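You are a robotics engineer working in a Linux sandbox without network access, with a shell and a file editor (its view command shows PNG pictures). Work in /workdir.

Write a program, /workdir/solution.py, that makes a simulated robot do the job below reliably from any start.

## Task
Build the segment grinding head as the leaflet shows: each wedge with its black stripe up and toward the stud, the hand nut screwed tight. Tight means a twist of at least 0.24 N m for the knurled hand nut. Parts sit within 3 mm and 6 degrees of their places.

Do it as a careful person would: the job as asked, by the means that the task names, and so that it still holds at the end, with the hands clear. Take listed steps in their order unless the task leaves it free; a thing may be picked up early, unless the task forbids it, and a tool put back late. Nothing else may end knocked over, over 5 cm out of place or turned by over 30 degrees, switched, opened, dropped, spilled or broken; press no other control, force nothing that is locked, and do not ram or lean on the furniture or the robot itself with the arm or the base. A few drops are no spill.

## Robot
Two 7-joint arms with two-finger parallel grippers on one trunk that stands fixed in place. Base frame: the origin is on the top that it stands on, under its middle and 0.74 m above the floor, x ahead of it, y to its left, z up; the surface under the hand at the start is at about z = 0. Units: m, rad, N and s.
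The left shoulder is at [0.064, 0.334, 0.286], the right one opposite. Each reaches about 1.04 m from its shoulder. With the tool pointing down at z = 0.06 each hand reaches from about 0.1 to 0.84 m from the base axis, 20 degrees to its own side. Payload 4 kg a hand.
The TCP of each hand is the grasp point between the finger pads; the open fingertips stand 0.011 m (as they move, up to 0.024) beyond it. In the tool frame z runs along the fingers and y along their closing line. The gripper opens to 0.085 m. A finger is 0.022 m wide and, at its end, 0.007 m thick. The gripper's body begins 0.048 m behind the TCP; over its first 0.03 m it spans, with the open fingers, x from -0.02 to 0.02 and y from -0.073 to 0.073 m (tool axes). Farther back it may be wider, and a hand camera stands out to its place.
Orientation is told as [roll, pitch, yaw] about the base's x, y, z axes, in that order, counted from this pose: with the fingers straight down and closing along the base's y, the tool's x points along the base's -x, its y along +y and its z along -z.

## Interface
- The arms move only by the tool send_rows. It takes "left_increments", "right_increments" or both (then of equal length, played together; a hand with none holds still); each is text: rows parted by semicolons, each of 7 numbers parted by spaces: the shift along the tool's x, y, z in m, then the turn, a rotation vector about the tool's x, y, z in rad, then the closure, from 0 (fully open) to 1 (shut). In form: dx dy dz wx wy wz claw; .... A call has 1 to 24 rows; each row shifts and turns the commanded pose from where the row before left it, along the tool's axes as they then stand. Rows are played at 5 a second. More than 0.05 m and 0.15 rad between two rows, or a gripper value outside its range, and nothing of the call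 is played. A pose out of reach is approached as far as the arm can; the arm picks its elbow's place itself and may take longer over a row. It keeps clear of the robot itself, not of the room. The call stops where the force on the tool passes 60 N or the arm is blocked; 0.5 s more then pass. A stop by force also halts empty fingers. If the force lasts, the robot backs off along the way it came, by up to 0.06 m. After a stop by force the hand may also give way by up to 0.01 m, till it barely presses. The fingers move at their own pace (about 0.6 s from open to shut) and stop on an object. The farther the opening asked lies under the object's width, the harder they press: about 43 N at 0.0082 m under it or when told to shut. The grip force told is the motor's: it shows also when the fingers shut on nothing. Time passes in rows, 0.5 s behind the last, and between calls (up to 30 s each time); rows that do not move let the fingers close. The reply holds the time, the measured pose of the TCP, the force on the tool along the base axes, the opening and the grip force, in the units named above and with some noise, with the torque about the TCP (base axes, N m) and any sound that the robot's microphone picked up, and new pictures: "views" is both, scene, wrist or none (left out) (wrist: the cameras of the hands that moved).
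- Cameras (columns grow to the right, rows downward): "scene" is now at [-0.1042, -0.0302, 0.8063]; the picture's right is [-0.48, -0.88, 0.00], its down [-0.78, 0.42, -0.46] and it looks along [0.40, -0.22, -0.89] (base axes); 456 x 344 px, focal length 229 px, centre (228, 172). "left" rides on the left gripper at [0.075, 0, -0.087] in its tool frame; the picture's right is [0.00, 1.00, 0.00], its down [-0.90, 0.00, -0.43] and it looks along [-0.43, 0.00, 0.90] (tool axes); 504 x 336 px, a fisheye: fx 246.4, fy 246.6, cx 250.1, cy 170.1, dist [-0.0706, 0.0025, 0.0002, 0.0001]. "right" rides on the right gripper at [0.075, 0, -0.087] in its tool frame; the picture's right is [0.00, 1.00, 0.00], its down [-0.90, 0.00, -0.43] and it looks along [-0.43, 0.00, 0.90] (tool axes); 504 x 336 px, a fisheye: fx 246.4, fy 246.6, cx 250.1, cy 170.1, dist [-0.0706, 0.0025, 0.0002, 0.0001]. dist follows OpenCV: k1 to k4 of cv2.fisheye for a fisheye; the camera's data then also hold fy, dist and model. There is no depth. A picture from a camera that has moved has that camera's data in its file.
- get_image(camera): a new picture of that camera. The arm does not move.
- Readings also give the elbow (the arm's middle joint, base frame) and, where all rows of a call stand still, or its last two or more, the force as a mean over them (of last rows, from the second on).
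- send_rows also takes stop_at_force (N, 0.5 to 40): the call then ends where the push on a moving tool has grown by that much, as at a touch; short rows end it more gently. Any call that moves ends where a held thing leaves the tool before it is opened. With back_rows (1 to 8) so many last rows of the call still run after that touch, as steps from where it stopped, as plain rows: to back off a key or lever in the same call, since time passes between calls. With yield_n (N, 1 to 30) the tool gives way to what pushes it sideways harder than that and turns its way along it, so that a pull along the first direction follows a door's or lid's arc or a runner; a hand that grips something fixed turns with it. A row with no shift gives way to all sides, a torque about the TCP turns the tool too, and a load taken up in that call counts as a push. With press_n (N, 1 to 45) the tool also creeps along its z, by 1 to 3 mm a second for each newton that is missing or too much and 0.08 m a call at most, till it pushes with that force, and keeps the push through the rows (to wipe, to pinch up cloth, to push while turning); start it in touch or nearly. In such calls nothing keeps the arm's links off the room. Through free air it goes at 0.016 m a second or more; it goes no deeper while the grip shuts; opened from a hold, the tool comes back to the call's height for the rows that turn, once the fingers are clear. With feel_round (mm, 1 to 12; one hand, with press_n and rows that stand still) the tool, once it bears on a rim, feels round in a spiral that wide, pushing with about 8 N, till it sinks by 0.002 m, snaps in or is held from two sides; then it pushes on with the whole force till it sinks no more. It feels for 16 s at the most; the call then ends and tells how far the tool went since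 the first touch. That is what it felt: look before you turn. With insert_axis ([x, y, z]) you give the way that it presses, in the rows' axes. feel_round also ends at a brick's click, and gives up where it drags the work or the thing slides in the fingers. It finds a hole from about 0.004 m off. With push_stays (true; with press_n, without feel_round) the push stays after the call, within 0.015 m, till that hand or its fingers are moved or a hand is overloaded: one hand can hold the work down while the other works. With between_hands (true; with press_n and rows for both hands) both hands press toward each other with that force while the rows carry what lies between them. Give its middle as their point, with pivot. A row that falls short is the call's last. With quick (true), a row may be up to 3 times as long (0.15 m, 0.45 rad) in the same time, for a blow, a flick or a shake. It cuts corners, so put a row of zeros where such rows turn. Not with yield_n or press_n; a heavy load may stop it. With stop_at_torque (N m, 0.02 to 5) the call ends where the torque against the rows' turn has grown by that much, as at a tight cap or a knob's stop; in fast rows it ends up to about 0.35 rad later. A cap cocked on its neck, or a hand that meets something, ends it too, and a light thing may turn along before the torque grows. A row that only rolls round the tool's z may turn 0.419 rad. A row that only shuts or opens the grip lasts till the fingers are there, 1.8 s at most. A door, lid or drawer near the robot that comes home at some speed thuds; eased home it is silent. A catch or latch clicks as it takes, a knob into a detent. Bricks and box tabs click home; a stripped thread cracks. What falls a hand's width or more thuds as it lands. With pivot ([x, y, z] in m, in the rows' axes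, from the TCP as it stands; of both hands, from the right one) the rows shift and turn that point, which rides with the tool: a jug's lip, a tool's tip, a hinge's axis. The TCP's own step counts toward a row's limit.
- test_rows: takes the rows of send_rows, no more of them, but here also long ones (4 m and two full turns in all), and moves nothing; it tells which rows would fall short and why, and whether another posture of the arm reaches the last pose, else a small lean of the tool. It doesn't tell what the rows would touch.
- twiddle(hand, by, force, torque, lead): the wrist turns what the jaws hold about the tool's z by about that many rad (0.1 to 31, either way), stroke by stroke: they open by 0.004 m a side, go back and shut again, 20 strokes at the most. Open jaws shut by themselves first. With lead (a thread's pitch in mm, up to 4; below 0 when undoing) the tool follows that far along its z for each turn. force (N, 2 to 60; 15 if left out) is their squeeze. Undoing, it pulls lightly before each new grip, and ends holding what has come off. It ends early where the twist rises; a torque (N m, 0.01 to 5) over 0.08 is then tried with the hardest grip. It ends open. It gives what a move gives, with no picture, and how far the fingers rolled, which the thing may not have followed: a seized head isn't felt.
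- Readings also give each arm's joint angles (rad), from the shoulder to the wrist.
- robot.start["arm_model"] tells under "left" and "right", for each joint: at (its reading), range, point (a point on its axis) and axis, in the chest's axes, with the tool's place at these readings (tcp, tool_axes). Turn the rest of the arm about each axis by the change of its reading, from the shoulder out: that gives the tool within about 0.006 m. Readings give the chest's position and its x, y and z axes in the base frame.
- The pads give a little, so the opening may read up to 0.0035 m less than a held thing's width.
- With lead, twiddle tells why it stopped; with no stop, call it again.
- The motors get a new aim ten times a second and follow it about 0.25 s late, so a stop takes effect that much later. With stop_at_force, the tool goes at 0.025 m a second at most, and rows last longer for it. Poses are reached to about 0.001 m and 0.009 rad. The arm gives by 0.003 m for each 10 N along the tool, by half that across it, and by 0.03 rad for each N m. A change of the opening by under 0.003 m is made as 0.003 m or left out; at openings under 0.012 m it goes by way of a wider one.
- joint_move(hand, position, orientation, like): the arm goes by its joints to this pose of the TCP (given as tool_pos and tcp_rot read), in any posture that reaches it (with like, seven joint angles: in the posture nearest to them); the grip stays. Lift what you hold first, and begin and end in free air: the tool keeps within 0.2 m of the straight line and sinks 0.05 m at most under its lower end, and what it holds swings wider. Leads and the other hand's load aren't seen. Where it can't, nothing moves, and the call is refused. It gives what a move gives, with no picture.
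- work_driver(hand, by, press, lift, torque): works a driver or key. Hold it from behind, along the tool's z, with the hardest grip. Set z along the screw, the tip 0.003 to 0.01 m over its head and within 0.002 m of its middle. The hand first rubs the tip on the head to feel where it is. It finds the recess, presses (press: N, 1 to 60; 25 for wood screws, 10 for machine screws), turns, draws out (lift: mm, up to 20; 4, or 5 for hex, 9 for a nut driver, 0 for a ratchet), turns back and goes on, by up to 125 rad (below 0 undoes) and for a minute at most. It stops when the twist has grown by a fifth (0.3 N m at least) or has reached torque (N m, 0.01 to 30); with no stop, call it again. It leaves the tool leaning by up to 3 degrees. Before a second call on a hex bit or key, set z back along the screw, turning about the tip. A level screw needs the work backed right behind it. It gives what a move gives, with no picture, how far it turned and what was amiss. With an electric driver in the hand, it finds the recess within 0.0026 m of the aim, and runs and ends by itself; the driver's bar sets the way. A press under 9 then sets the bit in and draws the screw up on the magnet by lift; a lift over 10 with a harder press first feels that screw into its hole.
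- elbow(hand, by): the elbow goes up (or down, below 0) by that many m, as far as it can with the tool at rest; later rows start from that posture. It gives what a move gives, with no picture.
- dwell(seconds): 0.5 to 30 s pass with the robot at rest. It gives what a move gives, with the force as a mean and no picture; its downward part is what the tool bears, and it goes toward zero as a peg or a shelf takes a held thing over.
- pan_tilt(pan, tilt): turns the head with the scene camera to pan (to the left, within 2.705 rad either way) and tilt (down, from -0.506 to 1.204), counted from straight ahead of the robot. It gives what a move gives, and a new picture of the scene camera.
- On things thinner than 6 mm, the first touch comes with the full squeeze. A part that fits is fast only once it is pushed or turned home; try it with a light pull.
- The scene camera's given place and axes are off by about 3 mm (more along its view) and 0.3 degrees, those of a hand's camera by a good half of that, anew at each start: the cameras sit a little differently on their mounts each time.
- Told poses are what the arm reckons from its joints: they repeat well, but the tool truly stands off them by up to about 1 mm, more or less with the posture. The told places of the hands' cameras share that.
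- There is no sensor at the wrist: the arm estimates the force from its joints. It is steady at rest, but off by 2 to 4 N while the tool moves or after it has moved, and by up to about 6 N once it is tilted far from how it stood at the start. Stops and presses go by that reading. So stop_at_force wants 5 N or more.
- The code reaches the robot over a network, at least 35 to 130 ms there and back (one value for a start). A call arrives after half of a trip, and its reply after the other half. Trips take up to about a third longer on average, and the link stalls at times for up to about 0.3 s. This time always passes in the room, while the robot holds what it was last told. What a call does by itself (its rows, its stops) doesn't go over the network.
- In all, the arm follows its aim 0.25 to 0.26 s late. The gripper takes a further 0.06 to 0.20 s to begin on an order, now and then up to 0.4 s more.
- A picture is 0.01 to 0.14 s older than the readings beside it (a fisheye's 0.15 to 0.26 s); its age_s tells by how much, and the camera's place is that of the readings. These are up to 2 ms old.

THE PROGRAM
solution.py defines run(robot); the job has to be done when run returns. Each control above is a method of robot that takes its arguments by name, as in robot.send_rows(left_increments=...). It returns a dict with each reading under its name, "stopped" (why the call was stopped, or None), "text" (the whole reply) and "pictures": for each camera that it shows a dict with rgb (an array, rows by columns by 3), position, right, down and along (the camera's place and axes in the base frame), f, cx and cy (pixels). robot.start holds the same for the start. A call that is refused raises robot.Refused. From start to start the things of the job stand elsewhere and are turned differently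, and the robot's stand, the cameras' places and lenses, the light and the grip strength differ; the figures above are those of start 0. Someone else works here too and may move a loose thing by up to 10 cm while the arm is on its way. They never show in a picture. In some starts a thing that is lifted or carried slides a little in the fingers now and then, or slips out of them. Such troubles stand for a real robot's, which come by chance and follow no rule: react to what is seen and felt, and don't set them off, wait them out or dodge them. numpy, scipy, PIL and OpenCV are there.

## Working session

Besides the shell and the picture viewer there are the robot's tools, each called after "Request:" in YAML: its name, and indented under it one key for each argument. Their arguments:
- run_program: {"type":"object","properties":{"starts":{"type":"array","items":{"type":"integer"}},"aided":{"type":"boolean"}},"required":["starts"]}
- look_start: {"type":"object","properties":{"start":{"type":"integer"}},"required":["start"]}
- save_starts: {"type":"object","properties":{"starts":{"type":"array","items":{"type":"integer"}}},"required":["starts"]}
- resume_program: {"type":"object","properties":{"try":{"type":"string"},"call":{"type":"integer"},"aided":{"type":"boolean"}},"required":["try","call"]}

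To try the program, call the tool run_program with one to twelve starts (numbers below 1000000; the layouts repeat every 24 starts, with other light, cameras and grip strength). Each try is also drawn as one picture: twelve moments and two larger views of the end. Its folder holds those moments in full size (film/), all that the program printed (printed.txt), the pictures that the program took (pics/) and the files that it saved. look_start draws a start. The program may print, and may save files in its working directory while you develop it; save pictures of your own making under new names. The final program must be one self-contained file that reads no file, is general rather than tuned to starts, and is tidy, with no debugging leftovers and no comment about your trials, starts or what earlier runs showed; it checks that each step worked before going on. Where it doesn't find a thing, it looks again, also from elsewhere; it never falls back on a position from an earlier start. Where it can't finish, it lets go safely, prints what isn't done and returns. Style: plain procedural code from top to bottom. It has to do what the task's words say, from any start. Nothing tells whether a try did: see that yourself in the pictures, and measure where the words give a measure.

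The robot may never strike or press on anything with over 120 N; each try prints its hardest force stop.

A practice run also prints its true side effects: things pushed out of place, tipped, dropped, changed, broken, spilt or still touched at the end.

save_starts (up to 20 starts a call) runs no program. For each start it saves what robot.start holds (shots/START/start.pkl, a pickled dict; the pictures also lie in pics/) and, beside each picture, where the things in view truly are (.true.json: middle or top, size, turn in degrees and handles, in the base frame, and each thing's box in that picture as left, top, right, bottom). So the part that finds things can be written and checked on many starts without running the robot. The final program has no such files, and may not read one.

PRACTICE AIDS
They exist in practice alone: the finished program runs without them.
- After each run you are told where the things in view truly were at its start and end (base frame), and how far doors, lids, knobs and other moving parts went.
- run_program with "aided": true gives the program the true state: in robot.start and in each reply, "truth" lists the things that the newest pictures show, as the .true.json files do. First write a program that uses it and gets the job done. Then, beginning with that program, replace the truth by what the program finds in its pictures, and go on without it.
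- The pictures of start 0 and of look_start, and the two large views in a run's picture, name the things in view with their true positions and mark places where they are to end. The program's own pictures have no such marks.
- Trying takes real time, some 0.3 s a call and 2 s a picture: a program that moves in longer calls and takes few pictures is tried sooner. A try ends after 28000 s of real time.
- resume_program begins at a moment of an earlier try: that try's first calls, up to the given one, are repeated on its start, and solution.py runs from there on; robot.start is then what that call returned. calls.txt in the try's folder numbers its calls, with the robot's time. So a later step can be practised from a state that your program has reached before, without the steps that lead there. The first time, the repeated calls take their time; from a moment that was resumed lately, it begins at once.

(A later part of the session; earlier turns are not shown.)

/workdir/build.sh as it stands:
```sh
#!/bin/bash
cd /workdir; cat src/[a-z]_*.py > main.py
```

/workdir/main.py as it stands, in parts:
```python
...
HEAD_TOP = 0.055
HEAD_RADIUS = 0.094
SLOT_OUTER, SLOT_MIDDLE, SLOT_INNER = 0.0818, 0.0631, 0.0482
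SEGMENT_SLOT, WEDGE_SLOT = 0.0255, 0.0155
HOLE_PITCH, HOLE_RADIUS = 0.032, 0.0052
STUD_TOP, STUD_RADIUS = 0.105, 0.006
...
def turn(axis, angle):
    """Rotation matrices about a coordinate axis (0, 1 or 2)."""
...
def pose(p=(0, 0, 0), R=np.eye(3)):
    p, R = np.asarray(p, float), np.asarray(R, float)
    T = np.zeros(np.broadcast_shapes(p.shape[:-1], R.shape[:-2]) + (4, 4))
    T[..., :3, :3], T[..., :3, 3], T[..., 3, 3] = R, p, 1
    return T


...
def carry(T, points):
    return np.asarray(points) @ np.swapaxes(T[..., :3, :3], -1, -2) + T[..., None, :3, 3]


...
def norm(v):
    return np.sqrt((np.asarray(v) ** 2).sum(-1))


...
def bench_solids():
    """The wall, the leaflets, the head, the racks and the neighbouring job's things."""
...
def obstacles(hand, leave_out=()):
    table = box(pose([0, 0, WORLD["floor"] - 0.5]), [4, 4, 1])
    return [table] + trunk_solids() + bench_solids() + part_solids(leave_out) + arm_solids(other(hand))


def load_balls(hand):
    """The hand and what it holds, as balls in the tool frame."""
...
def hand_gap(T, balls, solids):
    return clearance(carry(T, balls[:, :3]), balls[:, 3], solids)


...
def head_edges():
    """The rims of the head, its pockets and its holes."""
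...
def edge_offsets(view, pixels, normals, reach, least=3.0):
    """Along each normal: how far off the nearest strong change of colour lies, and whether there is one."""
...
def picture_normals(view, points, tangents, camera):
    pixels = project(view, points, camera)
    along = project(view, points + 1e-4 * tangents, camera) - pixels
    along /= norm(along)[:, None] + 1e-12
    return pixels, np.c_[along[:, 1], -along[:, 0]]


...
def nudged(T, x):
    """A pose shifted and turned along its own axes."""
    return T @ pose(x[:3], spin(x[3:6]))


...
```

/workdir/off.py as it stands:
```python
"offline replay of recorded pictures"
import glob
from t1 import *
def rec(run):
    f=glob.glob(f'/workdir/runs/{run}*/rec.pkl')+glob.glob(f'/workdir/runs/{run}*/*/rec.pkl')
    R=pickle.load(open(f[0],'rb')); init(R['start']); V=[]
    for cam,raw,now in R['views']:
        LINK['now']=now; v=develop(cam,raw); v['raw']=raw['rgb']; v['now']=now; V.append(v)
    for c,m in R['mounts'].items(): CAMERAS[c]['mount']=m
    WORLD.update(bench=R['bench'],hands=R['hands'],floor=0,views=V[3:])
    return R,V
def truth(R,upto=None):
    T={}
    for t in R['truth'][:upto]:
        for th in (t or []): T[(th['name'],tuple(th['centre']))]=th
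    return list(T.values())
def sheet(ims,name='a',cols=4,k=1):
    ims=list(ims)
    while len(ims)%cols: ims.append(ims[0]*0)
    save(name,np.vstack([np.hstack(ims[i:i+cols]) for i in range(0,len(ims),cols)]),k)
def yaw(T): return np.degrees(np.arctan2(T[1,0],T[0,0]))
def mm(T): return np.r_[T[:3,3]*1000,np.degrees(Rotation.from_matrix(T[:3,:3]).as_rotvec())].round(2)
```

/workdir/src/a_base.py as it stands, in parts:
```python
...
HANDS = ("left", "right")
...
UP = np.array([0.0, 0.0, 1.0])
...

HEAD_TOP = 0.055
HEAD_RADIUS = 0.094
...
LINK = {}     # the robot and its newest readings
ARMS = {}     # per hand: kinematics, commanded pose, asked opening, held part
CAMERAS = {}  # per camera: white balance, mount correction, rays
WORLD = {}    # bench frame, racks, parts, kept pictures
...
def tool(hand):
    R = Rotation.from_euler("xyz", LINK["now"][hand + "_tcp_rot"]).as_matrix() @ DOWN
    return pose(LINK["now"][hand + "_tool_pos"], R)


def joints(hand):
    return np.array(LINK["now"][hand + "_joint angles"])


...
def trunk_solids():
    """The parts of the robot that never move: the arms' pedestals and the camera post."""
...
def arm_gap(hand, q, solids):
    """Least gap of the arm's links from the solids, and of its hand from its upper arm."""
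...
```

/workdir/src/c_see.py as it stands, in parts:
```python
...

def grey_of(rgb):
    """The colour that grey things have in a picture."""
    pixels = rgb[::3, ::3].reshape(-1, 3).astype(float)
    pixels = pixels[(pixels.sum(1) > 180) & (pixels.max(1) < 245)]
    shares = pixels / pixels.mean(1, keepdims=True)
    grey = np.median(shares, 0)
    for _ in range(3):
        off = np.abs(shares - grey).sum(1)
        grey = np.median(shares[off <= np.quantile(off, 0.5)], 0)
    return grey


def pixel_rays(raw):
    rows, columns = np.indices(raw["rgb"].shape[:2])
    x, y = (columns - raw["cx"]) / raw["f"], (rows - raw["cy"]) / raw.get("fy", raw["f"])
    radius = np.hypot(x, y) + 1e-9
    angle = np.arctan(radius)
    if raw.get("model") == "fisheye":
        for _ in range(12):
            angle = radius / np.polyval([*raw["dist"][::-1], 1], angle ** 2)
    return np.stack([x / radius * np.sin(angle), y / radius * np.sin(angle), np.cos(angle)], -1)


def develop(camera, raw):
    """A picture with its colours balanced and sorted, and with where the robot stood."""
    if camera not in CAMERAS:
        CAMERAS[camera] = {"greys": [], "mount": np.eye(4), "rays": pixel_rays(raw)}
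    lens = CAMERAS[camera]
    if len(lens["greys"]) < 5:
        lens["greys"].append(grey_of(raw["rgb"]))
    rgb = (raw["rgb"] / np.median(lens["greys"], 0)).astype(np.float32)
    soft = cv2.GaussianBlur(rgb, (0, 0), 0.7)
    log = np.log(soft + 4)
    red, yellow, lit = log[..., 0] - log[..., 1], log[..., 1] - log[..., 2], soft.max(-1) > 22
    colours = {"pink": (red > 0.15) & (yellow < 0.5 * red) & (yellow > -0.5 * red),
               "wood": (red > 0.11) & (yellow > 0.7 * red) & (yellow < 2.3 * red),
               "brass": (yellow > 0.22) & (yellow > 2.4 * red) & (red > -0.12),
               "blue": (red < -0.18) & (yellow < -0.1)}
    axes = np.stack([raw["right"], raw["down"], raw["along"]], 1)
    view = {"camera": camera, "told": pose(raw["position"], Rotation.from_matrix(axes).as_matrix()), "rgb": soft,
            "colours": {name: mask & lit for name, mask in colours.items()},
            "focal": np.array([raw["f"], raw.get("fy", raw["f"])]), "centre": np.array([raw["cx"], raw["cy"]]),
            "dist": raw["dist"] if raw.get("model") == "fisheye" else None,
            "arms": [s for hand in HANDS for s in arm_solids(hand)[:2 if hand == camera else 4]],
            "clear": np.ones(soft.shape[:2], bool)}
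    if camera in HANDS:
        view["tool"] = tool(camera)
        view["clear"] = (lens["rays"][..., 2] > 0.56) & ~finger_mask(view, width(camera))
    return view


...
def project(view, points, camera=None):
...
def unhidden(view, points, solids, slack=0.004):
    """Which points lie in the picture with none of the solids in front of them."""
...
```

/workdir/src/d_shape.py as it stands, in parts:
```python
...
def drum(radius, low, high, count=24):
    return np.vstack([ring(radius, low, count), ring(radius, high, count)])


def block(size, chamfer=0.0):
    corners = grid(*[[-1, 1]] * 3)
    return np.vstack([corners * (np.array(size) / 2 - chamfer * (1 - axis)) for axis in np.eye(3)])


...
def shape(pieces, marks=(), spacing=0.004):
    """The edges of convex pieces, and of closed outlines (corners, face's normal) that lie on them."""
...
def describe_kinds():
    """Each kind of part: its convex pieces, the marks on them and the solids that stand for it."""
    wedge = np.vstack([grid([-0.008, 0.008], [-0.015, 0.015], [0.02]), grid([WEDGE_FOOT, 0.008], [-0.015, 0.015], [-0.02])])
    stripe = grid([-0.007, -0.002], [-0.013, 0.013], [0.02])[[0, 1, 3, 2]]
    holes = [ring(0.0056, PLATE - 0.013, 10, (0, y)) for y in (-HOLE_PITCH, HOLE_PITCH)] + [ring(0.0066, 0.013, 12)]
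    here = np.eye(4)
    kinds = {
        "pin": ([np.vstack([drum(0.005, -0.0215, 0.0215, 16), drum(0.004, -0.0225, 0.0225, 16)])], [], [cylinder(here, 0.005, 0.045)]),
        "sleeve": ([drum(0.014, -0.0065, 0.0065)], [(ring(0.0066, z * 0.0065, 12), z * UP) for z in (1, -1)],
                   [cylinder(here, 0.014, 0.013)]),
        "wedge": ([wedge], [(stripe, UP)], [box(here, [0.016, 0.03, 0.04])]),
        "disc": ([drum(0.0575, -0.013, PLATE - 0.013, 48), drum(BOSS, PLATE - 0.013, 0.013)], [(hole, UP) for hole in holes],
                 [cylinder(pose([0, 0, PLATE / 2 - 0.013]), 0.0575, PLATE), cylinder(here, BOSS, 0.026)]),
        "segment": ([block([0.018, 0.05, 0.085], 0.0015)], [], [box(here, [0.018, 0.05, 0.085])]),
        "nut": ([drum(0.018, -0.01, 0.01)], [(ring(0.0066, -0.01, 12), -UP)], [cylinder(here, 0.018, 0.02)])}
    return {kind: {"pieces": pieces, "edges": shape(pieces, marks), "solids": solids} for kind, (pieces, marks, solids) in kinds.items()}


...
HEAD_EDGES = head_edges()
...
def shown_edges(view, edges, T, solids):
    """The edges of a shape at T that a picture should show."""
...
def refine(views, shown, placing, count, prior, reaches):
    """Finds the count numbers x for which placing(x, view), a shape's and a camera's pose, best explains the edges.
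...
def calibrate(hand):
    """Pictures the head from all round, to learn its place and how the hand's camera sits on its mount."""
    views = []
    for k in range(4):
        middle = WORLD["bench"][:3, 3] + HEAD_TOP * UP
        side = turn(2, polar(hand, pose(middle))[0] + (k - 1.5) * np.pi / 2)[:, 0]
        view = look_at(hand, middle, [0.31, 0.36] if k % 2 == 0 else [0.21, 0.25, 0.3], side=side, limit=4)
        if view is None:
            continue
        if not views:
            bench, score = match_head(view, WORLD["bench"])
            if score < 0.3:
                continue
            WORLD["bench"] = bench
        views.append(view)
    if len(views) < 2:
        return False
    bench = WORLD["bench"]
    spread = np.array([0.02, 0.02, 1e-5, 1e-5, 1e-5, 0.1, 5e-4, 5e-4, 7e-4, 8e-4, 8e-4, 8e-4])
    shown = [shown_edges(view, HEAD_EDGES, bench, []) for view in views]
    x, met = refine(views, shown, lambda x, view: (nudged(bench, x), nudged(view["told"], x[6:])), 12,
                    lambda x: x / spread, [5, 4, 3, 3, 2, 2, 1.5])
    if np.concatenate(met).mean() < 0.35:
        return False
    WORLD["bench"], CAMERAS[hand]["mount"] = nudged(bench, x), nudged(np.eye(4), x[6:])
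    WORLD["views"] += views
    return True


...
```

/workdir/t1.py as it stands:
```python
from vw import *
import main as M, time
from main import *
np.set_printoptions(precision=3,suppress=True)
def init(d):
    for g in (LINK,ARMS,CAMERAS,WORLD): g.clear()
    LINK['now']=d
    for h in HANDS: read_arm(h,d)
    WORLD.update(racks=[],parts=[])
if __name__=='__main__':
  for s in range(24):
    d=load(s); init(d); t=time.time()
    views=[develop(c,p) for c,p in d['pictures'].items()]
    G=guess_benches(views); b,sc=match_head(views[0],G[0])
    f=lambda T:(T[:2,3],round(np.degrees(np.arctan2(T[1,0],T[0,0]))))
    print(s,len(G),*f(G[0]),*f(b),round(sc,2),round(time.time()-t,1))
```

Request:
run_program:
  starts: [1,2,3,5,9,12,14,17,18]
  aided: true

```text
start 1: the program ran to its end; ended at 78 s after 72 calls; force stops 0; side effects: none; picture: runs/010_start1/film.png
truly, at the start (base frame, m): grinding segment middle [0.152, -0.31, 0.043], turned -150.0 degrees; brass wedge middle [0.21, -0.4, 0.02], turned 161.0 degrees; grinding segment middle [0.471, -0.473, 0.043], turned -103.0 degrees; brass wedge middle [0.367, -0.739, 0.02], turned 1.0 degrees; grinding segment middle [0.226, -0.317, 0.043], turned -73.0 degrees; brass wedge middle [0.159, -0.601, 0.02], turned -120.0 degrees; grinding segment middle [0.486, -0.432, 0.043], turned 89.0 degrees; brass wedge middle [0.498, -0.592, 0.02], turned -148.0 degrees; grinding segment middle [0.439, -0.312, 0.043], turned 75.0 degrees; brass wedge middle [0.325, -0.751, 0.02], turned -73.0 degrees; grinding segment middle [0.297, -0.299, 0.043], turned 55.0 degrees; brass wedge middle [0.178, -0.509, 0.02], turned -34.0 degrees; drive pin middle [0.275, -0.652, 0.029], turned 180.0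 degrees; drive pin middle [0.335, -0.652, 0.029], turned 180.0 degrees; nylon sleeve middle [0.431, -0.52, 0.011], turned 150.0 degrees; clamp disc middle [0.223, -0.078, 0.013], turned 75.0 degrees
truly, at the end (base frame, m): grinding segment middle [0.152, -0.31, 0.043], turned -150.0 degrees; brass wedge middle [0.21, -0.4, 0.02], turned 161.0 degrees; grinding segment middle [0.471, -0.473, 0.043], turned -103.0 degrees; brass wedge middle [0.367, -0.739, 0.02], turned 1.0 degrees; grinding segment middle [0.226, -0.317, 0.043], turned -73.0 degrees; brass wedge middle [0.159, -0.601, 0.02], turned -120.0 degrees; grinding segment middle [0.486, -0.432, 0.043], turned 89.0 degrees; brass wedge middle [0.498, -0.592, 0.02], turned -148.0 degrees; grinding segment middle [0.439, -0.312, 0.043], turned 75.0 degrees; brass wedge middle [0.325, -0.751, 0.02], turned -73.0 degrees; grinding segment middle [0.297, -0.299, 0.043], turned 55.0 degrees; brass wedge middle [0.178, -0.509, 0.02], turned -34.0 degrees; drive pin middle [0.275, -0.652, 0.029], turned 180.0 degrees; drive pin middle [0.335, -0.652, 0.029], turned 180.0 degrees; nylon sleeve middle [0.431, -0.52, 0.011], turned 150.0 degrees; clamp disc middle [0.223, -0.078, 0.013], turned 75.0 degrees
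[  23.8 #19] True [ 344.78 -424.96   -0.     -0.      0.      0.09] ['right'] [array([-1.38,  2.3 , -3.72, -0.09,  0.  ,  0.  ])]
touch right [np.float64(0.0562), np.float64(0.1083)]
[  77.5 #72] cpu 2.7 pictures 17

start 2: the program ran to its end; ended at 136 s after 98 calls; force stops 0; side effects: none; picture: runs/010_start2/film.png
truly, at the start (base frame, m): grinding segment middle [0.044, 0.13, 0.043], turned 128.0 degrees; brass wedge middle [0.437, -0.109, 0.02], turned 21.0 degrees; grinding segment middle [0.05, 0.466, 0.043], turned -19.0 degrees; brass wedge middle [0.264, -0.139, 0.02], turned -85.0 degrees; grinding segment middle [0.076, 0.185, 0.043], turned -71.0 degrees; brass wedge middle [0.271, 0.067, 0.02], turned 122.0 degrees; grinding segment middle [0.248, 0.294, 0.043], turned 76.0 degrees; brass wedge middle [0.363, -0.149, 0.02], turned 141.0 degrees; grinding segment middle [0.125, 0.278, 0.043], turned -172.0 degrees; brass wedge middle [0.1, 0.015, 0.02], turned 168.0 degrees; grinding segment middle [0.377, 0.237, 0.043], turned 3.0 degrees; brass wedge middle [0.125, -0.135, 0.02], turned 37.0 degrees; drive pin middle [0.175, -0.052, 0.029], turned -180.0 degrees; drive pin middle [0.235, -0.052, 0.029], turned -180.0 degrees; nylon sleeve middle [0.136, 0.104, 0.007], turned 92.0 degrees; clamp disc middle [0.347, 0.52, 0.013], turned 14.0 degrees
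truly, at the end (base frame, m): grinding segment middle [0.044, 0.13, 0.043], turned 128.0 degrees; brass wedge middle [0.437, -0.109, 0.02], turned 21.0 degrees; grinding segment middle [0.05, 0.466, 0.043], turned -19.0 degrees; brass wedge middle [0.264, -0.139, 0.02], turned -85.0 degrees; grinding segment middle [0.076, 0.185, 0.043], turned -71.0 degrees; brass wedge middle [0.271, 0.067, 0.02], turned 122.0 degrees; grinding segment middle [0.248, 0.294, 0.043], turned 76.0 degrees; brass wedge middle [0.363, -0.149, 0.02], turned 141.0 degrees; grinding segment middle [0.125, 0.278, 0.043], turned -172.0 degrees; brass wedge middle [0.1, 0.015, 0.02], turned 168.0 degrees; grinding segment middle [0.377, 0.237, 0.043], turned 3.0 degrees; brass wedge middle [0.125, -0.135, 0.02], turned 37.0 degrees; drive pin middle [0.175, -0.052, 0.029], turned -180.0 degrees; drive pin middle [0.235, -0.052, 0.029], turned -180.0 degrees; nylon sleeve middle [0.136, 0.104, 0.007], turned 92.0 degrees; clamp disc middle [0.347, 0.52, 0.013], turned 14.0 degrees
[  72.8 #44] True [246.35 175.49  -0.    -0.    -0.    -0.16] ['left', 'right'] [array([ 1.47,  1.44, -0.99, -0.07,  0.07,  0.02]), array([-0.15,  0.71, -1.23, -0.09,  0.02,  0.01])]
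touch left [np.float64(0.056), np.float64(0.1083)]
[ 136.0 #98] cpu 4.1 pictures 21

start 3: the program ran to its end; ended at 67 s after 60 calls; force stops 0; side effects: none; picture: runs/010_start3/film.png
truly, at the start (base frame, m): grinding segment middle [0.238, -0.328, 0.043], turned -47.0 degrees; brass wedge middle [0.473, -0.756, 0.02], turned 63.0 degrees; grinding segment middle [0.296, -0.225, 0.049], turned 0.0 degrees; brass wedge middle [0.477, -0.473, 0.02], turned -83.0 degrees; grinding segment middle [0.458, -0.154, 0.043], turned 83.0 degrees; brass wedge middle [0.135, -0.413, 0.02], turned 94.0 degrees; grinding segment middle [0.458, -0.306, 0.043], turned -122.0 degrees; brass wedge middle [0.306, -0.713, 0.02], turned -81.0 degrees; grinding segment middle [0.156, -0.204, 0.043], turned -145.0 degrees; brass wedge middle [0.122, -0.665, 0.02], turned 146.0 degrees; grinding segment middle [0.334, -0.293, 0.043], turned 61.0 degrees; brass wedge middle [0.268, -0.802, 0.02], turned -29.0 degrees; drive pin middle [0.253, -0.626, 0.029], turned 177.0 degrees; drive pin middle [0.313, -0.629, 0.029], turned 177.0 degrees; nylon sleeve middle [0.485, -0.393, 0.007], turned -4.0 degrees; clamp disc middle [0.426, -0.037, 0.013], turned -101.0 degrees
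truly, at the end (base frame, m): grinding segment middle [0.238, -0.328, 0.043], turned -47.0 degrees; brass wedge middle [0.473, -0.756, 0.02], turned 63.0 degrees; grinding segment middle [0.296, -0.225, 0.049], turned 0.0 degrees; brass wedge middle [0.477, -0.473, 0.02], turned -83.0 degrees; grinding segment middle [0.458, -0.154, 0.043], turned 83.0 degrees; brass wedge middle [0.135, -0.413, 0.02], turned 94.0 degrees; grinding segment middle [0.458, -0.306, 0.043], turned -122.0 degrees; brass wedge middle [0.306, -0.713, 0.02], turned -81.0 degrees; grinding segment middle [0.156, -0.204, 0.043], turned -145.0 degrees; brass wedge middle [0.122, -0.665, 0.02], turned 146.0 degrees; grinding segment middle [0.334, -0.293, 0.043], turned 61.0 degrees; brass wedge middle [0.268, -0.802, 0.02], turned -29.0 degrees; drive pin middle [0.253, -0.626, 0.029], turned 177.0 degrees; drive pin middle [0.313, -0.629, 0.029], turned 177.0 degrees; nylon sleeve middle [0.485, -0.393, 0.007], turned -4.0 degrees; clamp disc middle [0.426, -0.037, 0.013], turned -101.0 degrees
[  23.6 #18] True [ 346.32 -424.96   -0.     -0.      0.     -0.17] ['right'] [array([ 0.91,  2.2 , -0.68, -0.11,  0.05,  0.01])]
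[  66.7 #60] cpu 3.1 pictures 17

start 5: the program ran to its end; ended at 89 s after 56 calls; force stops 0; side effects: none; picture: runs/010_start5/film.png
truly, at the start (base frame, m): grinding segment middle [0.516, 0.277, 0.043], turned 40.0 degrees; brass wedge middle [0.237, 0.306, 0.02], turned -49.0 degrees; grinding segment middle [0.586, 0.366, 0.043], turned 148.0 degrees; brass wedge middle [0.124, 0.255, 0.02], turned 164.0 degrees; grinding segment middle [0.292, 0.395, 0.043], turned -97.0 degrees; brass wedge middle [0.461, 0.076, 0.02], turned 70.0 degrees; grinding segment middle [0.161, 0.349, 0.043], turned -122.0 degrees; brass wedge middle [0.063, -0.083, 0.02], turned -37.0 degrees; grinding segment middle [0.487, 0.185, 0.049], turned -45.0 degrees; brass wedge middle [0.279, -0.036, 0.02], turned 80.0 degrees; grinding segment middle [0.408, 0.008, 0.043], turned -31.0 degrees; brass wedge middle [0.009, -0.202, 0.02], turned 104.0 degrees; drive pin middle [0.106, -0.044, 0.029], turned 135.0 degrees; drive pin middle [0.148, -0.086, 0.029], turned 135.0 degrees; nylon sleeve middle [0.295, -0.112, 0.025], turned -107.0 degrees; clamp disc middle [0.637, 0.241, 0.013], turned -122.0 degrees
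truly, at the end (base frame, m): grinding segment middle [0.516, 0.277, 0.043], turned 40.0 degrees; brass wedge middle [0.237, 0.306, 0.02], turned -49.0 degrees; grinding segment middle [0.586, 0.366, 0.043], turned 148.0 degrees; brass wedge middle [0.124, 0.255, 0.02], turned 164.0 degrees; grinding segment middle [0.292, 0.395, 0.043], turned -97.0 degrees; brass wedge middle [0.461, 0.076, 0.02], turned 70.0 degrees; grinding segment middle [0.161, 0.349, 0.043], turned -122.0 degrees; brass wedge middle [0.063, -0.083, 0.02], turned -37.0 degrees; grinding segment middle [0.487, 0.185, 0.049], turned -45.0 degrees; brass wedge middle [0.279, -0.036, 0.02], turned 80.0 degrees; grinding segment middle [0.408, 0.008, 0.043], turned -31.0 degrees; brass wedge middle [0.009, -0.202, 0.02], turned 104.0 degrees; drive pin middle [0.106, -0.044, 0.029], turned 135.0 degrees; drive pin middle [0.148, -0.086, 0.029], turned 135.0 degrees; nylon sleeve middle [0.295, -0.112, 0.025], turned -107.0 degrees; clamp disc middle [0.637, 0.241, 0.013], turned -122.0 degrees
[  36.9 #19] True [296.65  92.82  -0.     0.    -0.   -45.09] ['right'] [array([-1.18, -0.37, -2.2 ,  0.02,  0.01,  0.01])]
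[  89.0 #56] cpu 13.5 pictures 16

start 9: the program ran to its end; ended at 62 s after 58 calls; force stops 0; side effects: none; picture: runs/010_start9/film.png
truly, at the start (base frame, m): grinding segment middle [0.508, -0.162, 0.043], turned 100.0 degrees; brass wedge middle [0.193, -0.241, 0.02], turned -125.0 degrees; grinding segment middle [0.138, -0.447, 0.009], turned 64.0 degrees; brass wedge middle [0.132, -0.667, 0.02], turned 40.0 degrees; grinding segment middle [0.213, -0.391, 0.009], turned -133.0 degrees; brass wedge middle [0.196, -0.674, 0.02], turned -133.0 degrees; grinding segment middle [0.429, -0.287, 0.043], turned 89.0 degrees; brass wedge middle [0.478, -0.518, 0.02], turned 75.0 degrees; grinding segment middle [0.294, -0.148, 0.043], turned -78.0 degrees; brass wedge middle [0.539, -0.681, 0.02], turned 72.0 degrees; grinding segment middle [0.483, -0.399, 0.043], turned 45.0 degrees; brass wedge middle [0.389, -0.75, 0.02], turned -60.0 degrees; drive pin middle [0.246, -0.648, 0.029], turned -180.0 degrees; drive pin middle [0.306, -0.648, 0.029], turned -180.0 degrees; nylon sleeve middle [0.463, -0.331, 0.007], turned -163.0 degrees; clamp disc middle [0.45, -0.043, 0.013], turned -133.0 degrees
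truly, at the end (base frame, m): grinding segment middle [0.508, -0.162, 0.043], turned 100.0 degrees; brass wedge middle [0.193, -0.241, 0.02], turned -125.0 degrees; grinding segment middle [0.138, -0.447, 0.009], turned 64.0 degrees; brass wedge middle [0.132, -0.667, 0.02], turned 40.0 degrees; grinding segment middle [0.213, -0.391, 0.009], turned -133.0 degrees; brass wedge middle [0.196, -0.674, 0.02], turned -133.0 degrees; grinding segment middle [0.429, -0.287, 0.043], turned 89.0 degrees; brass wedge middle [0.478, -0.518, 0.02], turned 75.0 degrees; grinding segment middle [0.294, -0.148, 0.043], turned -78.0 degrees; brass wedge middle [0.539, -0.681, 0.02], turned 72.0 degrees; grinding segment middle [0.483, -0.399, 0.043], turned 45.0 degrees; brass wedge middle [0.389, -0.75, 0.02], turned -60.0 degrees; drive pin middle [0.246, -0.648, 0.029], turned -180.0 degrees; drive pin middle [0.306, -0.648, 0.029], turned -180.0 degrees; nylon sleeve middle [0.463, -0.331, 0.007], turned -163.0 degrees; clamp disc middle [0.45, -0.043, 0.013], turned -133.0 degrees
[  23.6 #18] True [ 344.78 -424.91   -0.     -0.      0.      0.1 ] ['right'] [array([ 2.01,  1.51,  0.49, -0.09,  0.13,  0.03])]
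[  62.1 #58] cpu 3.2 pictures 17

start 12: the program ran to its end; ended at 66 s after 61 calls; force stops 0; side effects: none; picture: runs/010_start12/film.png
truly, at the start (base frame, m): grinding segment middle [0.155, -0.199, 0.043], turned -118.0 degrees; brass wedge middle [0.167, -0.446, 0.02], turned -167.0 degrees; grinding segment middle [0.194, -0.344, 0.043], turned -79.0 degrees; brass wedge middle [0.167, -0.689, 0.02], turned -163.0 degrees; grinding segment middle [0.408, -0.117, 0.043], turned 13.0 degrees; brass wedge middle [0.281, -0.541, 0.023], turned -159.0 degrees; grinding segment middle [0.171, -0.282, 0.043], turned -160.0 degrees; brass wedge middle [0.364, -0.716, 0.02], turned -5.0 degrees; grinding segment middle [0.467, -0.319, 0.043], turned -42.0 degrees; brass wedge middle [0.22, -0.498, 0.02], turned -148.0 degrees; grinding segment middle [0.365, -0.3, 0.043], turned -29.0 degrees; brass wedge middle [0.127, -0.53, 0.02], turned -26.0 degrees; drive pin middle [0.285, -0.653, 0.029], turned -179.0 degrees; drive pin middle [0.345, -0.652, 0.029], turned -179.0 degrees; nylon sleeve middle [0.486, -0.692, 0.007], turned 134.0 degrees; clamp disc middle [0.218, -0.082, 0.013], turned -81.0 degrees
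truly, at the end (base frame, m): grinding segment middle [0.155, -0.199, 0.043], turned -118.0 degrees; brass wedge middle [0.167, -0.446, 0.02], turned -167.0 degrees; grinding segment middle [0.194, -0.344, 0.043], turned -79.0 degrees; brass wedge middle [0.167, -0.689, 0.02], turned -163.0 degrees; grinding segment middle [0.408, -0.117, 0.043], turned 13.0 degrees; brass wedge middle [0.281, -0.541, 0.023], turned -159.0 degrees; grinding segment middle [0.171, -0.282, 0.043], turned -160.0 degrees; brass wedge middle [0.364, -0.716, 0.02], turned -5.0 degrees; grinding segment middle [0.467, -0.319, 0.043], turned -42.0 degrees; brass wedge middle [0.22, -0.498, 0.02], turned -148.0 degrees; grinding segment middle [0.365, -0.3, 0.043], turned -29.0 degrees; brass wedge middle [0.127, -0.53, 0.02], turned -26.0 degrees; nylon sleeve middle [0.486, -0.692, 0.007], turned 134.0 degrees; clamp disc middle [0.218, -0.082, 0.013], turned -81.0 degrees; knurled hand nut middle [0.166, -0.593, 0.01], turned -177.0 degrees; knurled arbor nut middle [0.445, 0.08, 0.022], turned -180.0 degrees
[  23.5 #19] True [ 345.1  -425.27   -0.     -0.      0.     -0.23] ['right'] [array([ 2.61, -1.11, -3.02,  0.04,  0.14,  0.03])]
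[  66.0 #61] cpu 3.0 pictures 17

start 14: the program ran to its end; ended at 60 s after 58 calls; force stops 0; side effects: none; picture: runs/010_start14/film.png
truly, at the start (base frame, m): grinding segment middle [0.139, -0.261, 0.043], turned -130.0 degrees; brass wedge middle [0.131, -0.523, 0.02], turned 162.0 degrees; grinding segment middle [0.183, -0.399, 0.043], turned -49.0 degrees; brass wedge middle [0.402, -0.591, 0.005], turned 65.0 degrees; grinding segment middle [0.116, -0.418, 0.043], turned 87.0 degrees; brass wedge middle [0.205, -0.51, 0.02], turned 3.0 degrees; grinding segment middle [0.221, -0.456, 0.043], turned -94.0 degrees; brass wedge middle [0.259, -0.824, 0.02], turned -56.0 degrees; grinding segment middle [0.478, -0.404, 0.043], turned -29.0 degrees; brass wedge middle [0.338, -0.589, 0.02], turned 82.0 degrees; grinding segment middle [0.325, -0.35, 0.043], turned -51.0 degrees; brass wedge middle [0.484, -0.491, 0.02], turned -62.0 degrees; drive pin middle [0.295, -0.707, 0.029], turned 171.0 degrees; drive pin middle [0.354, -0.716, 0.029], turned 171.0 degrees; nylon sleeve middle [0.234, -0.725, 0.007], turned -179.0 degrees; clamp disc middle [0.438, -0.089, 0.013], turned 153.0 degrees
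truly, at the end (base frame, m): grinding segment middle [0.139, -0.261, 0.043], turned -130.0 degrees; brass wedge middle [0.131, -0.523, 0.02], turned 162.0 degrees; grinding segment middle [0.183, -0.399, 0.043], turned -49.0 degrees; brass wedge middle [0.402, -0.591, 0.005], turned 65.0 degrees; grinding segment middle [0.116, -0.418, 0.043], turned 87.0 degrees; brass wedge middle [0.205, -0.51, 0.02], turned 3.0 degrees; grinding segment middle [0.221, -0.456, 0.043], turned -94.0 degrees; brass wedge middle [0.259, -0.824, 0.02], turned -56.0 degrees; grinding segment middle [0.478, -0.404, 0.043], turned -29.0 degrees; brass wedge middle [0.338, -0.589, 0.02], turned 82.0 degrees; grinding segment middle [0.325, -0.35, 0.043], turned -51.0 degrees; brass wedge middle [0.484, -0.491, 0.02], turned -62.0 degrees; drive pin middle [0.295, -0.707, 0.029], turned 171.0 degrees; drive pin middle [0.354, -0.716, 0.029], turned 171.0 degrees; nylon sleeve middle [0.234, -0.725, 0.007], turned -179.0 degrees; clamp disc middle [0.438, -0.089, 0.013], turned 153.0 degrees
[  24.7 #18] True [ 345.38 -475.02   -0.     -0.      0.      0.27] ['right'] [array([ 1.46,  0.47, -0.5 , -0.04,  0.06,  0.01])]
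[  59.6 #58] cpu 2.9 pictures 17

start 17: the program ran to its end; ended at 128 s after 95 calls; force stops 0; side effects: none; picture: runs/010_start17/film.png
truly, at the start (base frame, m): grinding segment middle [0.092, 0.137, 0.009], turned 154.0 degrees; brass wedge middle [0.059, 0.063, 0.008], turned 5.0 degrees; grinding segment middle [0.117, 0.457, 0.043], turned -52.0 degrees; brass wedge middle [0.1, 0.257, 0.02], turned -23.0 degrees; grinding segment middle [0.372, 0.076, 0.043], turned 60.0 degrees; brass wedge middle [0.211, -0.242, 0.02], turned 154.0 degrees; grinding segment middle [0.15, 0.337, 0.043], turned -157.0 degrees; brass wedge middle [0.298, 0.275, 0.02], turned 113.0 degrees; grinding segment middle [0.24, 0.306, 0.043], turned 98.0 degrees; brass wedge middle [0.299, -0.142, 0.02], turned -67.0 degrees; grinding segment middle [0.267, 0.494, 0.043], turned 111.0 degrees; brass wedge middle [0.23, -0.113, 0.02], turned 96.0 degrees; drive pin middle [0.176, -0.059, 0.029], turned -180.0 degrees; drive pin middle [0.236, -0.058, 0.029], turned -180.0 degrees; nylon sleeve middle [0.352, -0.145, 0.007], turned 86.0 degrees; clamp disc middle [0.423, 0.543, 0.013], turned 49.0 degrees
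truly, at the end (base frame, m): grinding segment middle [0.092, 0.137, 0.009], turned 154.0 degrees; brass wedge middle [0.059, 0.063, 0.008], turned 5.0 degrees; grinding segment middle [0.117, 0.457, 0.043], turned -52.0 degrees; brass wedge middle [0.1, 0.257, 0.02], turned -23.0 degrees; grinding segment middle [0.372, 0.076, 0.043], turned 60.0 degrees; brass wedge middle [0.211, -0.242, 0.02], turned 154.0 degrees; grinding segment middle [0.15, 0.337, 0.043], turned -157.0 degrees; brass wedge middle [0.298, 0.275, 0.02], turned 113.0 degrees; grinding segment middle [0.24, 0.306, 0.043], turned 98.0 degrees; brass wedge middle [0.299, -0.142, 0.02], turned -67.0 degrees; grinding segment middle [0.267, 0.494, 0.043], turned 111.0 degrees; brass wedge middle [0.23, -0.113, 0.02], turned 96.0 degrees; drive pin middle [0.176, -0.059, 0.029], turned -180.0 degrees; drive pin middle [0.236, -0.058, 0.029], turned -180.0 degrees; nylon sleeve middle [0.352, -0.145, 0.007], turned 86.0 degrees; clamp disc middle [0.423, 0.543, 0.013], turned 49.0 degrees
[  66.1 #41] True [244.66 174.46  -0.     0.     0.    -0.14] ['left', 'right'] [array([ 0.42,  2.23, -2.57, -0.11,  0.02,  0.  ]), array([-1.6 ,  0.99, -2.95, -0.07, -0.06, -0.01])]
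touch left [np.float64(0.0558), np.float64(0.1081)]
[ 127.7 #95] cpu 4.2 pictures 21

start 18: the program ran to its end; ended at 70 s after 60 calls; force stops 0; side effects: none; picture: runs/010_start18/film.png
truly, at the start (base frame, m): grinding segment middle [0.485, -0.167, 0.043], turned -71.0 degrees; brass wedge middle [0.472, -0.384, 0.02], turned -140.0 degrees; grinding segment middle [0.175, -0.261, 0.043], turned 135.0 degrees; brass wedge middle [0.142, -0.627, 0.02], turned 170.0 degrees; grinding segment middle [0.193, -0.433, 0.043], turned -3.0 degrees; brass wedge middle [0.164, -0.763, 0.02], turned 174.0 degrees; grinding segment middle [0.386, -0.294, 0.043], turned 93.0 degrees; brass wedge middle [0.278, -0.861, 0.02], turned -31.0 degrees; grinding segment middle [0.305, -0.304, 0.043], turned -84.0 degrees; brass wedge middle [0.493, -0.312, 0.02], turned -169.0 degrees; grinding segment middle [0.416, -0.09, 0.043], turned -161.0 degrees; brass wedge middle [0.214, -0.507, 0.015], turned -86.0 degrees; drive pin middle [0.204, -0.664, 0.029], turned -170.0 degrees; drive pin middle [0.264, -0.654, 0.029], turned -170.0 degrees; nylon sleeve middle [0.363, -0.669, 0.015], turned 161.0 degrees; clamp disc middle [0.199, -0.028, 0.013], turned 169.0 degrees
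truly, at the end (base frame, m): grinding segment middle [0.485, -0.167, 0.043], turned -71.0 degrees; brass wedge middle [0.472, -0.384, 0.02], turned -140.0 degrees; grinding segment middle [0.175, -0.261, 0.043], turned 135.0 degrees; brass wedge middle [0.142, -0.627, 0.02], turned 170.0 degrees; grinding segment middle [0.193, -0.433, 0.043], turned -3.0 degrees; brass wedge middle [0.164, -0.763, 0.02], turned 174.0 degrees; grinding segment middle [0.386, -0.294, 0.043], turned 93.0 degrees; brass wedge middle [0.278, -0.861, 0.02], turned -31.0 degrees; grinding segment middle [0.305, -0.304, 0.043], turned -84.0 degrees; brass wedge middle [0.493, -0.312, 0.02], turned -169.0 degrees; grinding segment middle [0.416, -0.09, 0.043], turned -161.0 degrees; brass wedge middle [0.214, -0.507, 0.015], turned -86.0 degrees; drive pin middle [0.204, -0.664, 0.029], turned -170.0 degrees; drive pin middle [0.264, -0.654, 0.029], turned -170.0 degrees; nylon sleeve middle [0.363, -0.669, 0.015], turned 161.0 degrees; clamp disc middle [0.199, -0.028, 0.013], turned 169.0 degrees
[  31.8 #20] True [ 344.18 -425.19   -0.     -0.     -0.      0.13] ['right'] [array([ 0.08,  0.26, -3.95, -0.03,  0.07,  0.01])]
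[  70.0 #60] cpu 3.1 pictures 17
```

```bash
cd /workdir; cat > jf.py <<'EOF'
from off import *
M.HEAD_TOP=0.056
names=['HEAD_RADIUS','SLOT_OUTER','SLOT_MIDDLE','SLOT_INNER','SEGMENT_SLOT','WEDGE_SLOT','HOLE_PITCH','HOLE_RADIUS']
g0=np.array([getattr(M,n) for n in names])
def edges(g):
    for n,v in zip(names,g): setattr(M,n,v)
    return M.head_edges()
E0=edges(g0); dE=[(edges(g0+1e-6*e)-E0)[:,:3]/1e-6 for e in np.eye(8)]; dE=np.stack(dE,-1)
sets=[]
for run in sorted(glob.glob('runs/009*')+glob.glob('runs/010*')):
    R,V=rec(run[5:]+'/')
    for h in R['hands']:
        vs=[v for v in V[3:] if v['camera']==h and norm(project(v,R['bench'][:3,3]+.055*UP)-[250,115])<15][:4]
        idx=[np.where(unhidden(v,carry(R['bench'],E0[:,:3]),[]))[0] for v in vs]
        sets.append([run,h,vs,idx,R['bench'],np.r_[0,0,0,R['mounts'][h][:3,3],0,0,0]])
G=np.zeros(10)
def pts(G,x,s,v,i):
    B=s[4]@pose([x[0],x[1],0],turn(2,x[2])); return B,carry(B,E0[i,:3]+dE[i]@G[:8]),nudged(v['told'],x[3:])
for reach in (3,2,1.5,1.5,1.5,1.2):
    H=np.zeros((10,10)); b=np.zeros(10); keep=[]
    for s in sets:
        x=s[5]; obs=[]
        for v,i in zip(s[2],s[3]):
            B,P,C=pts(G,x,s,v,i); px,n=picture_normals(v,P,E0[i,3:6]@B[:3,:3].T,C); px=px+G[8:]*100; o,ok=edge_offsets(v,px,n,reach,5); obs.append((px+o[:,None]*n,n,ok))
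        def res(z): return np.concatenate([(((project(v,*pts(z[:10],z[10:],s,v,i)[1:])+z[8:10]*100-q)*n).sum(1))[ok] for v,i,(q,n,ok) in zip(s[2],s[3],obs)])
        z=np.r_[G,x]; r=res(z); J=np.stack([res(z+1e-6*e)-r for e in np.eye(19)],1)/1e-6; w=1/(1+(r/(.25*reach))**2)
        A=(J.T*w)@J; c=(J.T*w)@r; pr=np.r_[np.zeros(13),1/np.array([1e-3,1e-3,2e-3,1e-3,1e-3,1e-3])**2]; A+=np.diag(pr); c+=pr*z
        K=np.linalg.inv(A[10:,10:]); H+=A[:10,:10]-A[:10,10:]@K@A[10:,:10]; b+=c[:10]-A[:10,10:]@K@c[10:]; keep.append((K,A,c,np.median(np.abs(r))))
    dG=-np.linalg.solve(H,b); G+=dG
    for s,(K,A,c,_) in zip(sets,keep): s[5]=s[5]-K@(c[10:]+A[10:,:10]@dG)
    print((g0+G[:8])*1000,G[8:]*100,np.mean([k[3] for k in keep]))
for s in sets: print(s[0][5:],s[1],len(s[2]),mm(s[4]@pose([*s[5][:2],0],turn(2,s[5][2])))[[0,1,5]],(s[5][3:]*1000).round(1))
print(np.mean([s[5][3:] for s in sets],0)*1000,np.std([s[5][3:] for s in sets],0)*1000)
EOF
python jf.py; cat runs/010_start5/printed.txt; head -c 900 runs/010_start5/calls.txt
```

```text
[  36.9 #19] True [296.65  92.82  -0.     0.    -0.   -45.09] ['right'] [array([-1.18, -0.37, -2.2 ,  0.02,  0.01,  0.01])]
[  89.0 #56] cpu 13.5 pictures 16
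1 2.9 s test_rows
2 8.4 s send_rows
3 9.9 s send_rows
4 10.0 s get_image
5 12.1 s test_rows
6 17.5 s send_rows
7 20.1 s send_rows
8 22.7 s joint_move
9 23.5 s send_rows
10 23.5 s get_image
11 24.2 s test_rows
12 29.6 s send_rows
13 32.4 s joint_move
14 33.2 s send_rows
15 33.2 s get_image
16 33.4 s test_rows
17 36.1 s send_rows
18 36.9 s send_rows
19 37.0 s get_image
20 45.8 s joint_move
21 51.2 s joint_move
22 52.0 s send_rows
23 52.1 s get_image
24 52.2 s test_rows
25 55.0 s send_rows
26 55.8 s send_rows
27 55.8 s get_image
28 56.0 s test_rows
29 58.1 s send_rows
30 59.6 s send_rows
31 59.7 s get_image
32 61.4 s test_rows
33 66.7 s send_rows
34 67.5 s send_rows
35 67.5 s get_image
36 68.2 s test_rows
37 71.5 s send_rows
38 72.3 s send_rows
39 72.3 s get_image
40 72.5 s test_rows
41 74.1 s send_rows
42 76.5 s joint_move
43 77.2 s send_rows
44 77.3 s get_image
45 77.5 s test_rows
46 80.3Traceback (most recent call last):
  File "/workdir/jf.py", line 8, in <module>
    E0=edges(g0); dE=[(edges(g0+1e-6*e)-E0)[:,:3]/1e-6 for e in np.eye(8)]; dE=np.stack(dE,-1)
                       ~~~~~~~~~~~~~~~~^~~
ValueError: operands could not be broadcast together with shapes (440,12) (431,12) 
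```

```bash
cd /workdir; sed -i 's/^g0=np.array(\[getattr(M,n) for n in names\])/g0=np.array([getattr(M,n) for n in names])+1e-5*np.arange(1,9)/' jf.py; python jf.py
```

```text
Traceback (most recent call last):
  File "/workdir/jf.py", line 11, in <module>
    R,V=rec(run[5:]+'/')
        ~~~^^^^^^^^^^^^^
  File "/workdir/off.py", line 6, in rec
    R=pickle.load(open(f[0],'rb')); init(R['start']); V=[]
                       ~^^^
IndexError: list index out of range
```

```bash
cd /workdir; sed -i "s#rec(run\[5:\]+'/')#rec(run[5:])#" jf.py; sed -i "s#f=glob.glob(f'/workdir/runs/{run}\*/rec.pkl')+.*#f=glob.glob(f'/workdir/runs/{run}/rec.pkl')+glob.glob(f'/workdir/runs/{run}*/rec.pkl')#" off.py; python jf.py
```

```text
[93.018 81.094 62.571 47.748 25.397 15.519 31.954  5.175] [-0.472 -0.494] 0.48047279968734447
[92.838 81.032 62.517 47.705 25.393 15.538 31.943  5.179] [-0.565 -0.638] 0.2593994689935774
[92.788 81.049 62.526 47.716 25.401 15.551 31.951  5.183] [-0.594 -0.689] 0.22869367292960976
[92.765 81.065 62.537 47.727 25.408 15.558 31.962  5.19 ] [-0.604 -0.707] 0.22283995109280288
[92.759 81.077 62.548 47.737 25.413 15.561 31.967  5.19 ] [-0.609 -0.709] 0.220969709630001
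[92.757 81.094 62.56  47.751 25.419 15.565 31.981  5.193] [-0.618 -0.719] 0.21698519312662803
009_start0 right 4 [ 294.14 -374.94   -0.04] [ 1.1 -0.9  1.3 -0.2  1.2  0.2]
009_start6 left 4 [245.35  74.83  -0.33] [-0.4  0.2  1.1 -0.6 -0.9 -0.2]
009_start6 right 4 [245.22  75.5   -0.33] [-0.3 -0.4 -3.5  0.5 -0.2 -0. ]
010_start1 right 4 [ 344.81 -424.86    0.11] [-2.   1.7 -2.6 -0.2 -0.2 -0.1]
010_start12 right 4 [ 345.17 -425.22   -0.21] [ 2.2 -2.  -1.8  1.4  1.3  0.3]
010_start14 right 4 [ 345.42 -475.03    0.28] [ 1.2 -0.3  0.9  0.5 -0.2 -0.1]
010_start17 left 4 [245.07 175.4   -0.06] [ 0.   1.3 -1.1 -0.9 -0.5 -0.2]
010_start17 right 4 [244.69 174.45  -0.11] [-2.   0.1 -1.7 -0.8 -1.7 -0.4]
010_start18 right 4 [ 344.19 -425.11    0.17] [-0.5 -0.6 -2.9  0.4  0.6  0.1]
010_start2 left 4 [245.06 174.83   0.07] [ 1.2  0.6  0.6  0.1 -0.1 -0.1]
010_start2 right 4 [246.4  175.48  -0.15] [-0.5 -0.2  0.1 -1.1 -0.5 -0. ]
010_start3 right 4 [ 346.44 -424.9    -0.14] [ 0.6  1.5  0.5 -0.7 -0.2 -0.1]
010_start5 right 3 [296.96  92.59 -45.08] [-2.1 -1.2 -1.1  1.1  0.6  0.2]
010_start9 right 4 [ 344.85 -424.86    0.12] [ 1.5  0.7  1.8 -0.4  1.7  0.4]
[-0.003  0.02  -0.611 -0.072  0.057  0.01 ] [1.33  1.024 1.668 0.73  0.892 0.195]
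```

```bash
cd /workdir; python - <<'EOF'
p='/workdir/src/a_base.py'; s=open(p).read()
i=s.index('HEAD_TOP = '); j=s.index('WEDGE_FOOT')
s=s[:i]+'''HEAD_TOP, HEAD_RADIUS = 0.056, 0.093
SLOT_OUTER, SLOT_MIDDLE, SLOT_INNER = 0.0813, 0.0627, 0.0479
SEGMENT_SLOT, WEDGE_SLOT = 0.0255, 0.0156
HOLE_PITCH, HOLE_RADIUS = 0.032, 0.0052
STUD_TOP, STUD_RADIUS = 0.108, 0.006
'''+s[j:]
open(p,'w').write(s)
p='/workdir/src/c_see.py'; s=open(p).read()
s=s.replace('''    x, y = (columns - raw["cx"]) / raw["f"], (rows - raw["cy"]) / raw.get("fy", raw["f"])''','''    x, y = (columns + HALF_PIXEL - raw["cx"]) / raw["f"], (rows + HALF_PIXEL - raw["cy"]) / raw.get("fy", raw["f"])''')
s=s.replace('''"centre": np.array([raw["cx"], raw["cy"]]),''','''"centre": np.array([raw["cx"], raw["cy"]]) - HALF_PIXEL,''')
s=s.replace('''def grey_of(rgb):''','''HALF_PIXEL = 0.6


def grey_of(rgb):''')
open(p,'w').write(s)
p='/workdir/src/d_shape.py'; s=open(p).read()
s=s.replace("5e-4, 5e-4, 7e-4, 8e-4, 8e-4, 8e-4]","6e-4, 6e-4, 8e-4, 5e-4, 5e-4, 5e-4]")
open(p,'w').write(s)
EOF
./build.sh
cat >> off.py <<'EOF'
def recal(R,V):
    "calibrate again with the present constants"
    for h in R['hands']:
        vs=[v for v in V[3:] if v['camera']==h and norm(project(v,R['bench'][:3,3]+.055*UP)-[250,115])<15][:4]
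        bench=WORLD['bench']; spread=np.array([0.02,0.02,1e-5,1e-5,1e-5,0.1,6e-4,6e-4,8e-4,5e-4,5e-4,5e-4])
        x,met=refine(vs,[shown_edges(v,HEAD_EDGES,bench,[]) for v in vs],lambda x,v:(nudged(bench,x),nudged(v['told'],x[6:])),12,lambda x:x/spread,[5,4,3,3,2,2,1.5])
        WORLD['bench'],CAMERAS[h]['mount']=nudged(bench,x),nudged(np.eye(4),x[6:])
def draw(v,solids=(),k=1):
    im=cv2.resize(v['raw'],None,fx=k,fy=k,interpolation=cv2.INTER_CUBIC)
    for T,half,r in solids:
        E=shape([drum(r,-half[2],half[2]) if r else block(2*half)],spacing=0.006) if half.max()<0.45 else None
        if E is None: continue
        for p in project(v,carry(T,E[:,:3])): cv2.circle(im,tuple(((p+.5)*k-.5).round().astype(int).tolist()),0,(0,255,0),-1)
    return im
EOF
python - <<'EOF'
import sys; sys.path.insert(0,'/workdir')
from off import *
R,V=rec('010_start5'); LINK['now']=R['start']; WORLD['floor']=0.1
for h in HANDS:
    ARMS[h]['aim']=tool(h)
    for i,s in enumerate(obstacles(h)):
        a,b=hand_gap(tool(h),load_balls(h),[s]),arm_gap(h,joints(h),[s])
        if min(a,b)<0.03: print(h,i,a,b,s[0][:3,3])
R0,V0=rec('010_start5'); S=bench_solids()+trunk_solids()
ims=[draw(V0[0],S,2)[:672,:900]]; ims[0]=np.pad(ims[0],((0,0),(0,108),(0,0)))
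ims+=[draw(v,S,2) for v in V0[-1:]]
R0,V0=rec('010_start3'); S=bench_solids()+trunk_solids()
ims+=[draw(v,S,2) for v in V0[-2:]]
sheet(ims,cols=2,k=0.9)
EOF
```

```text
(no output)
```

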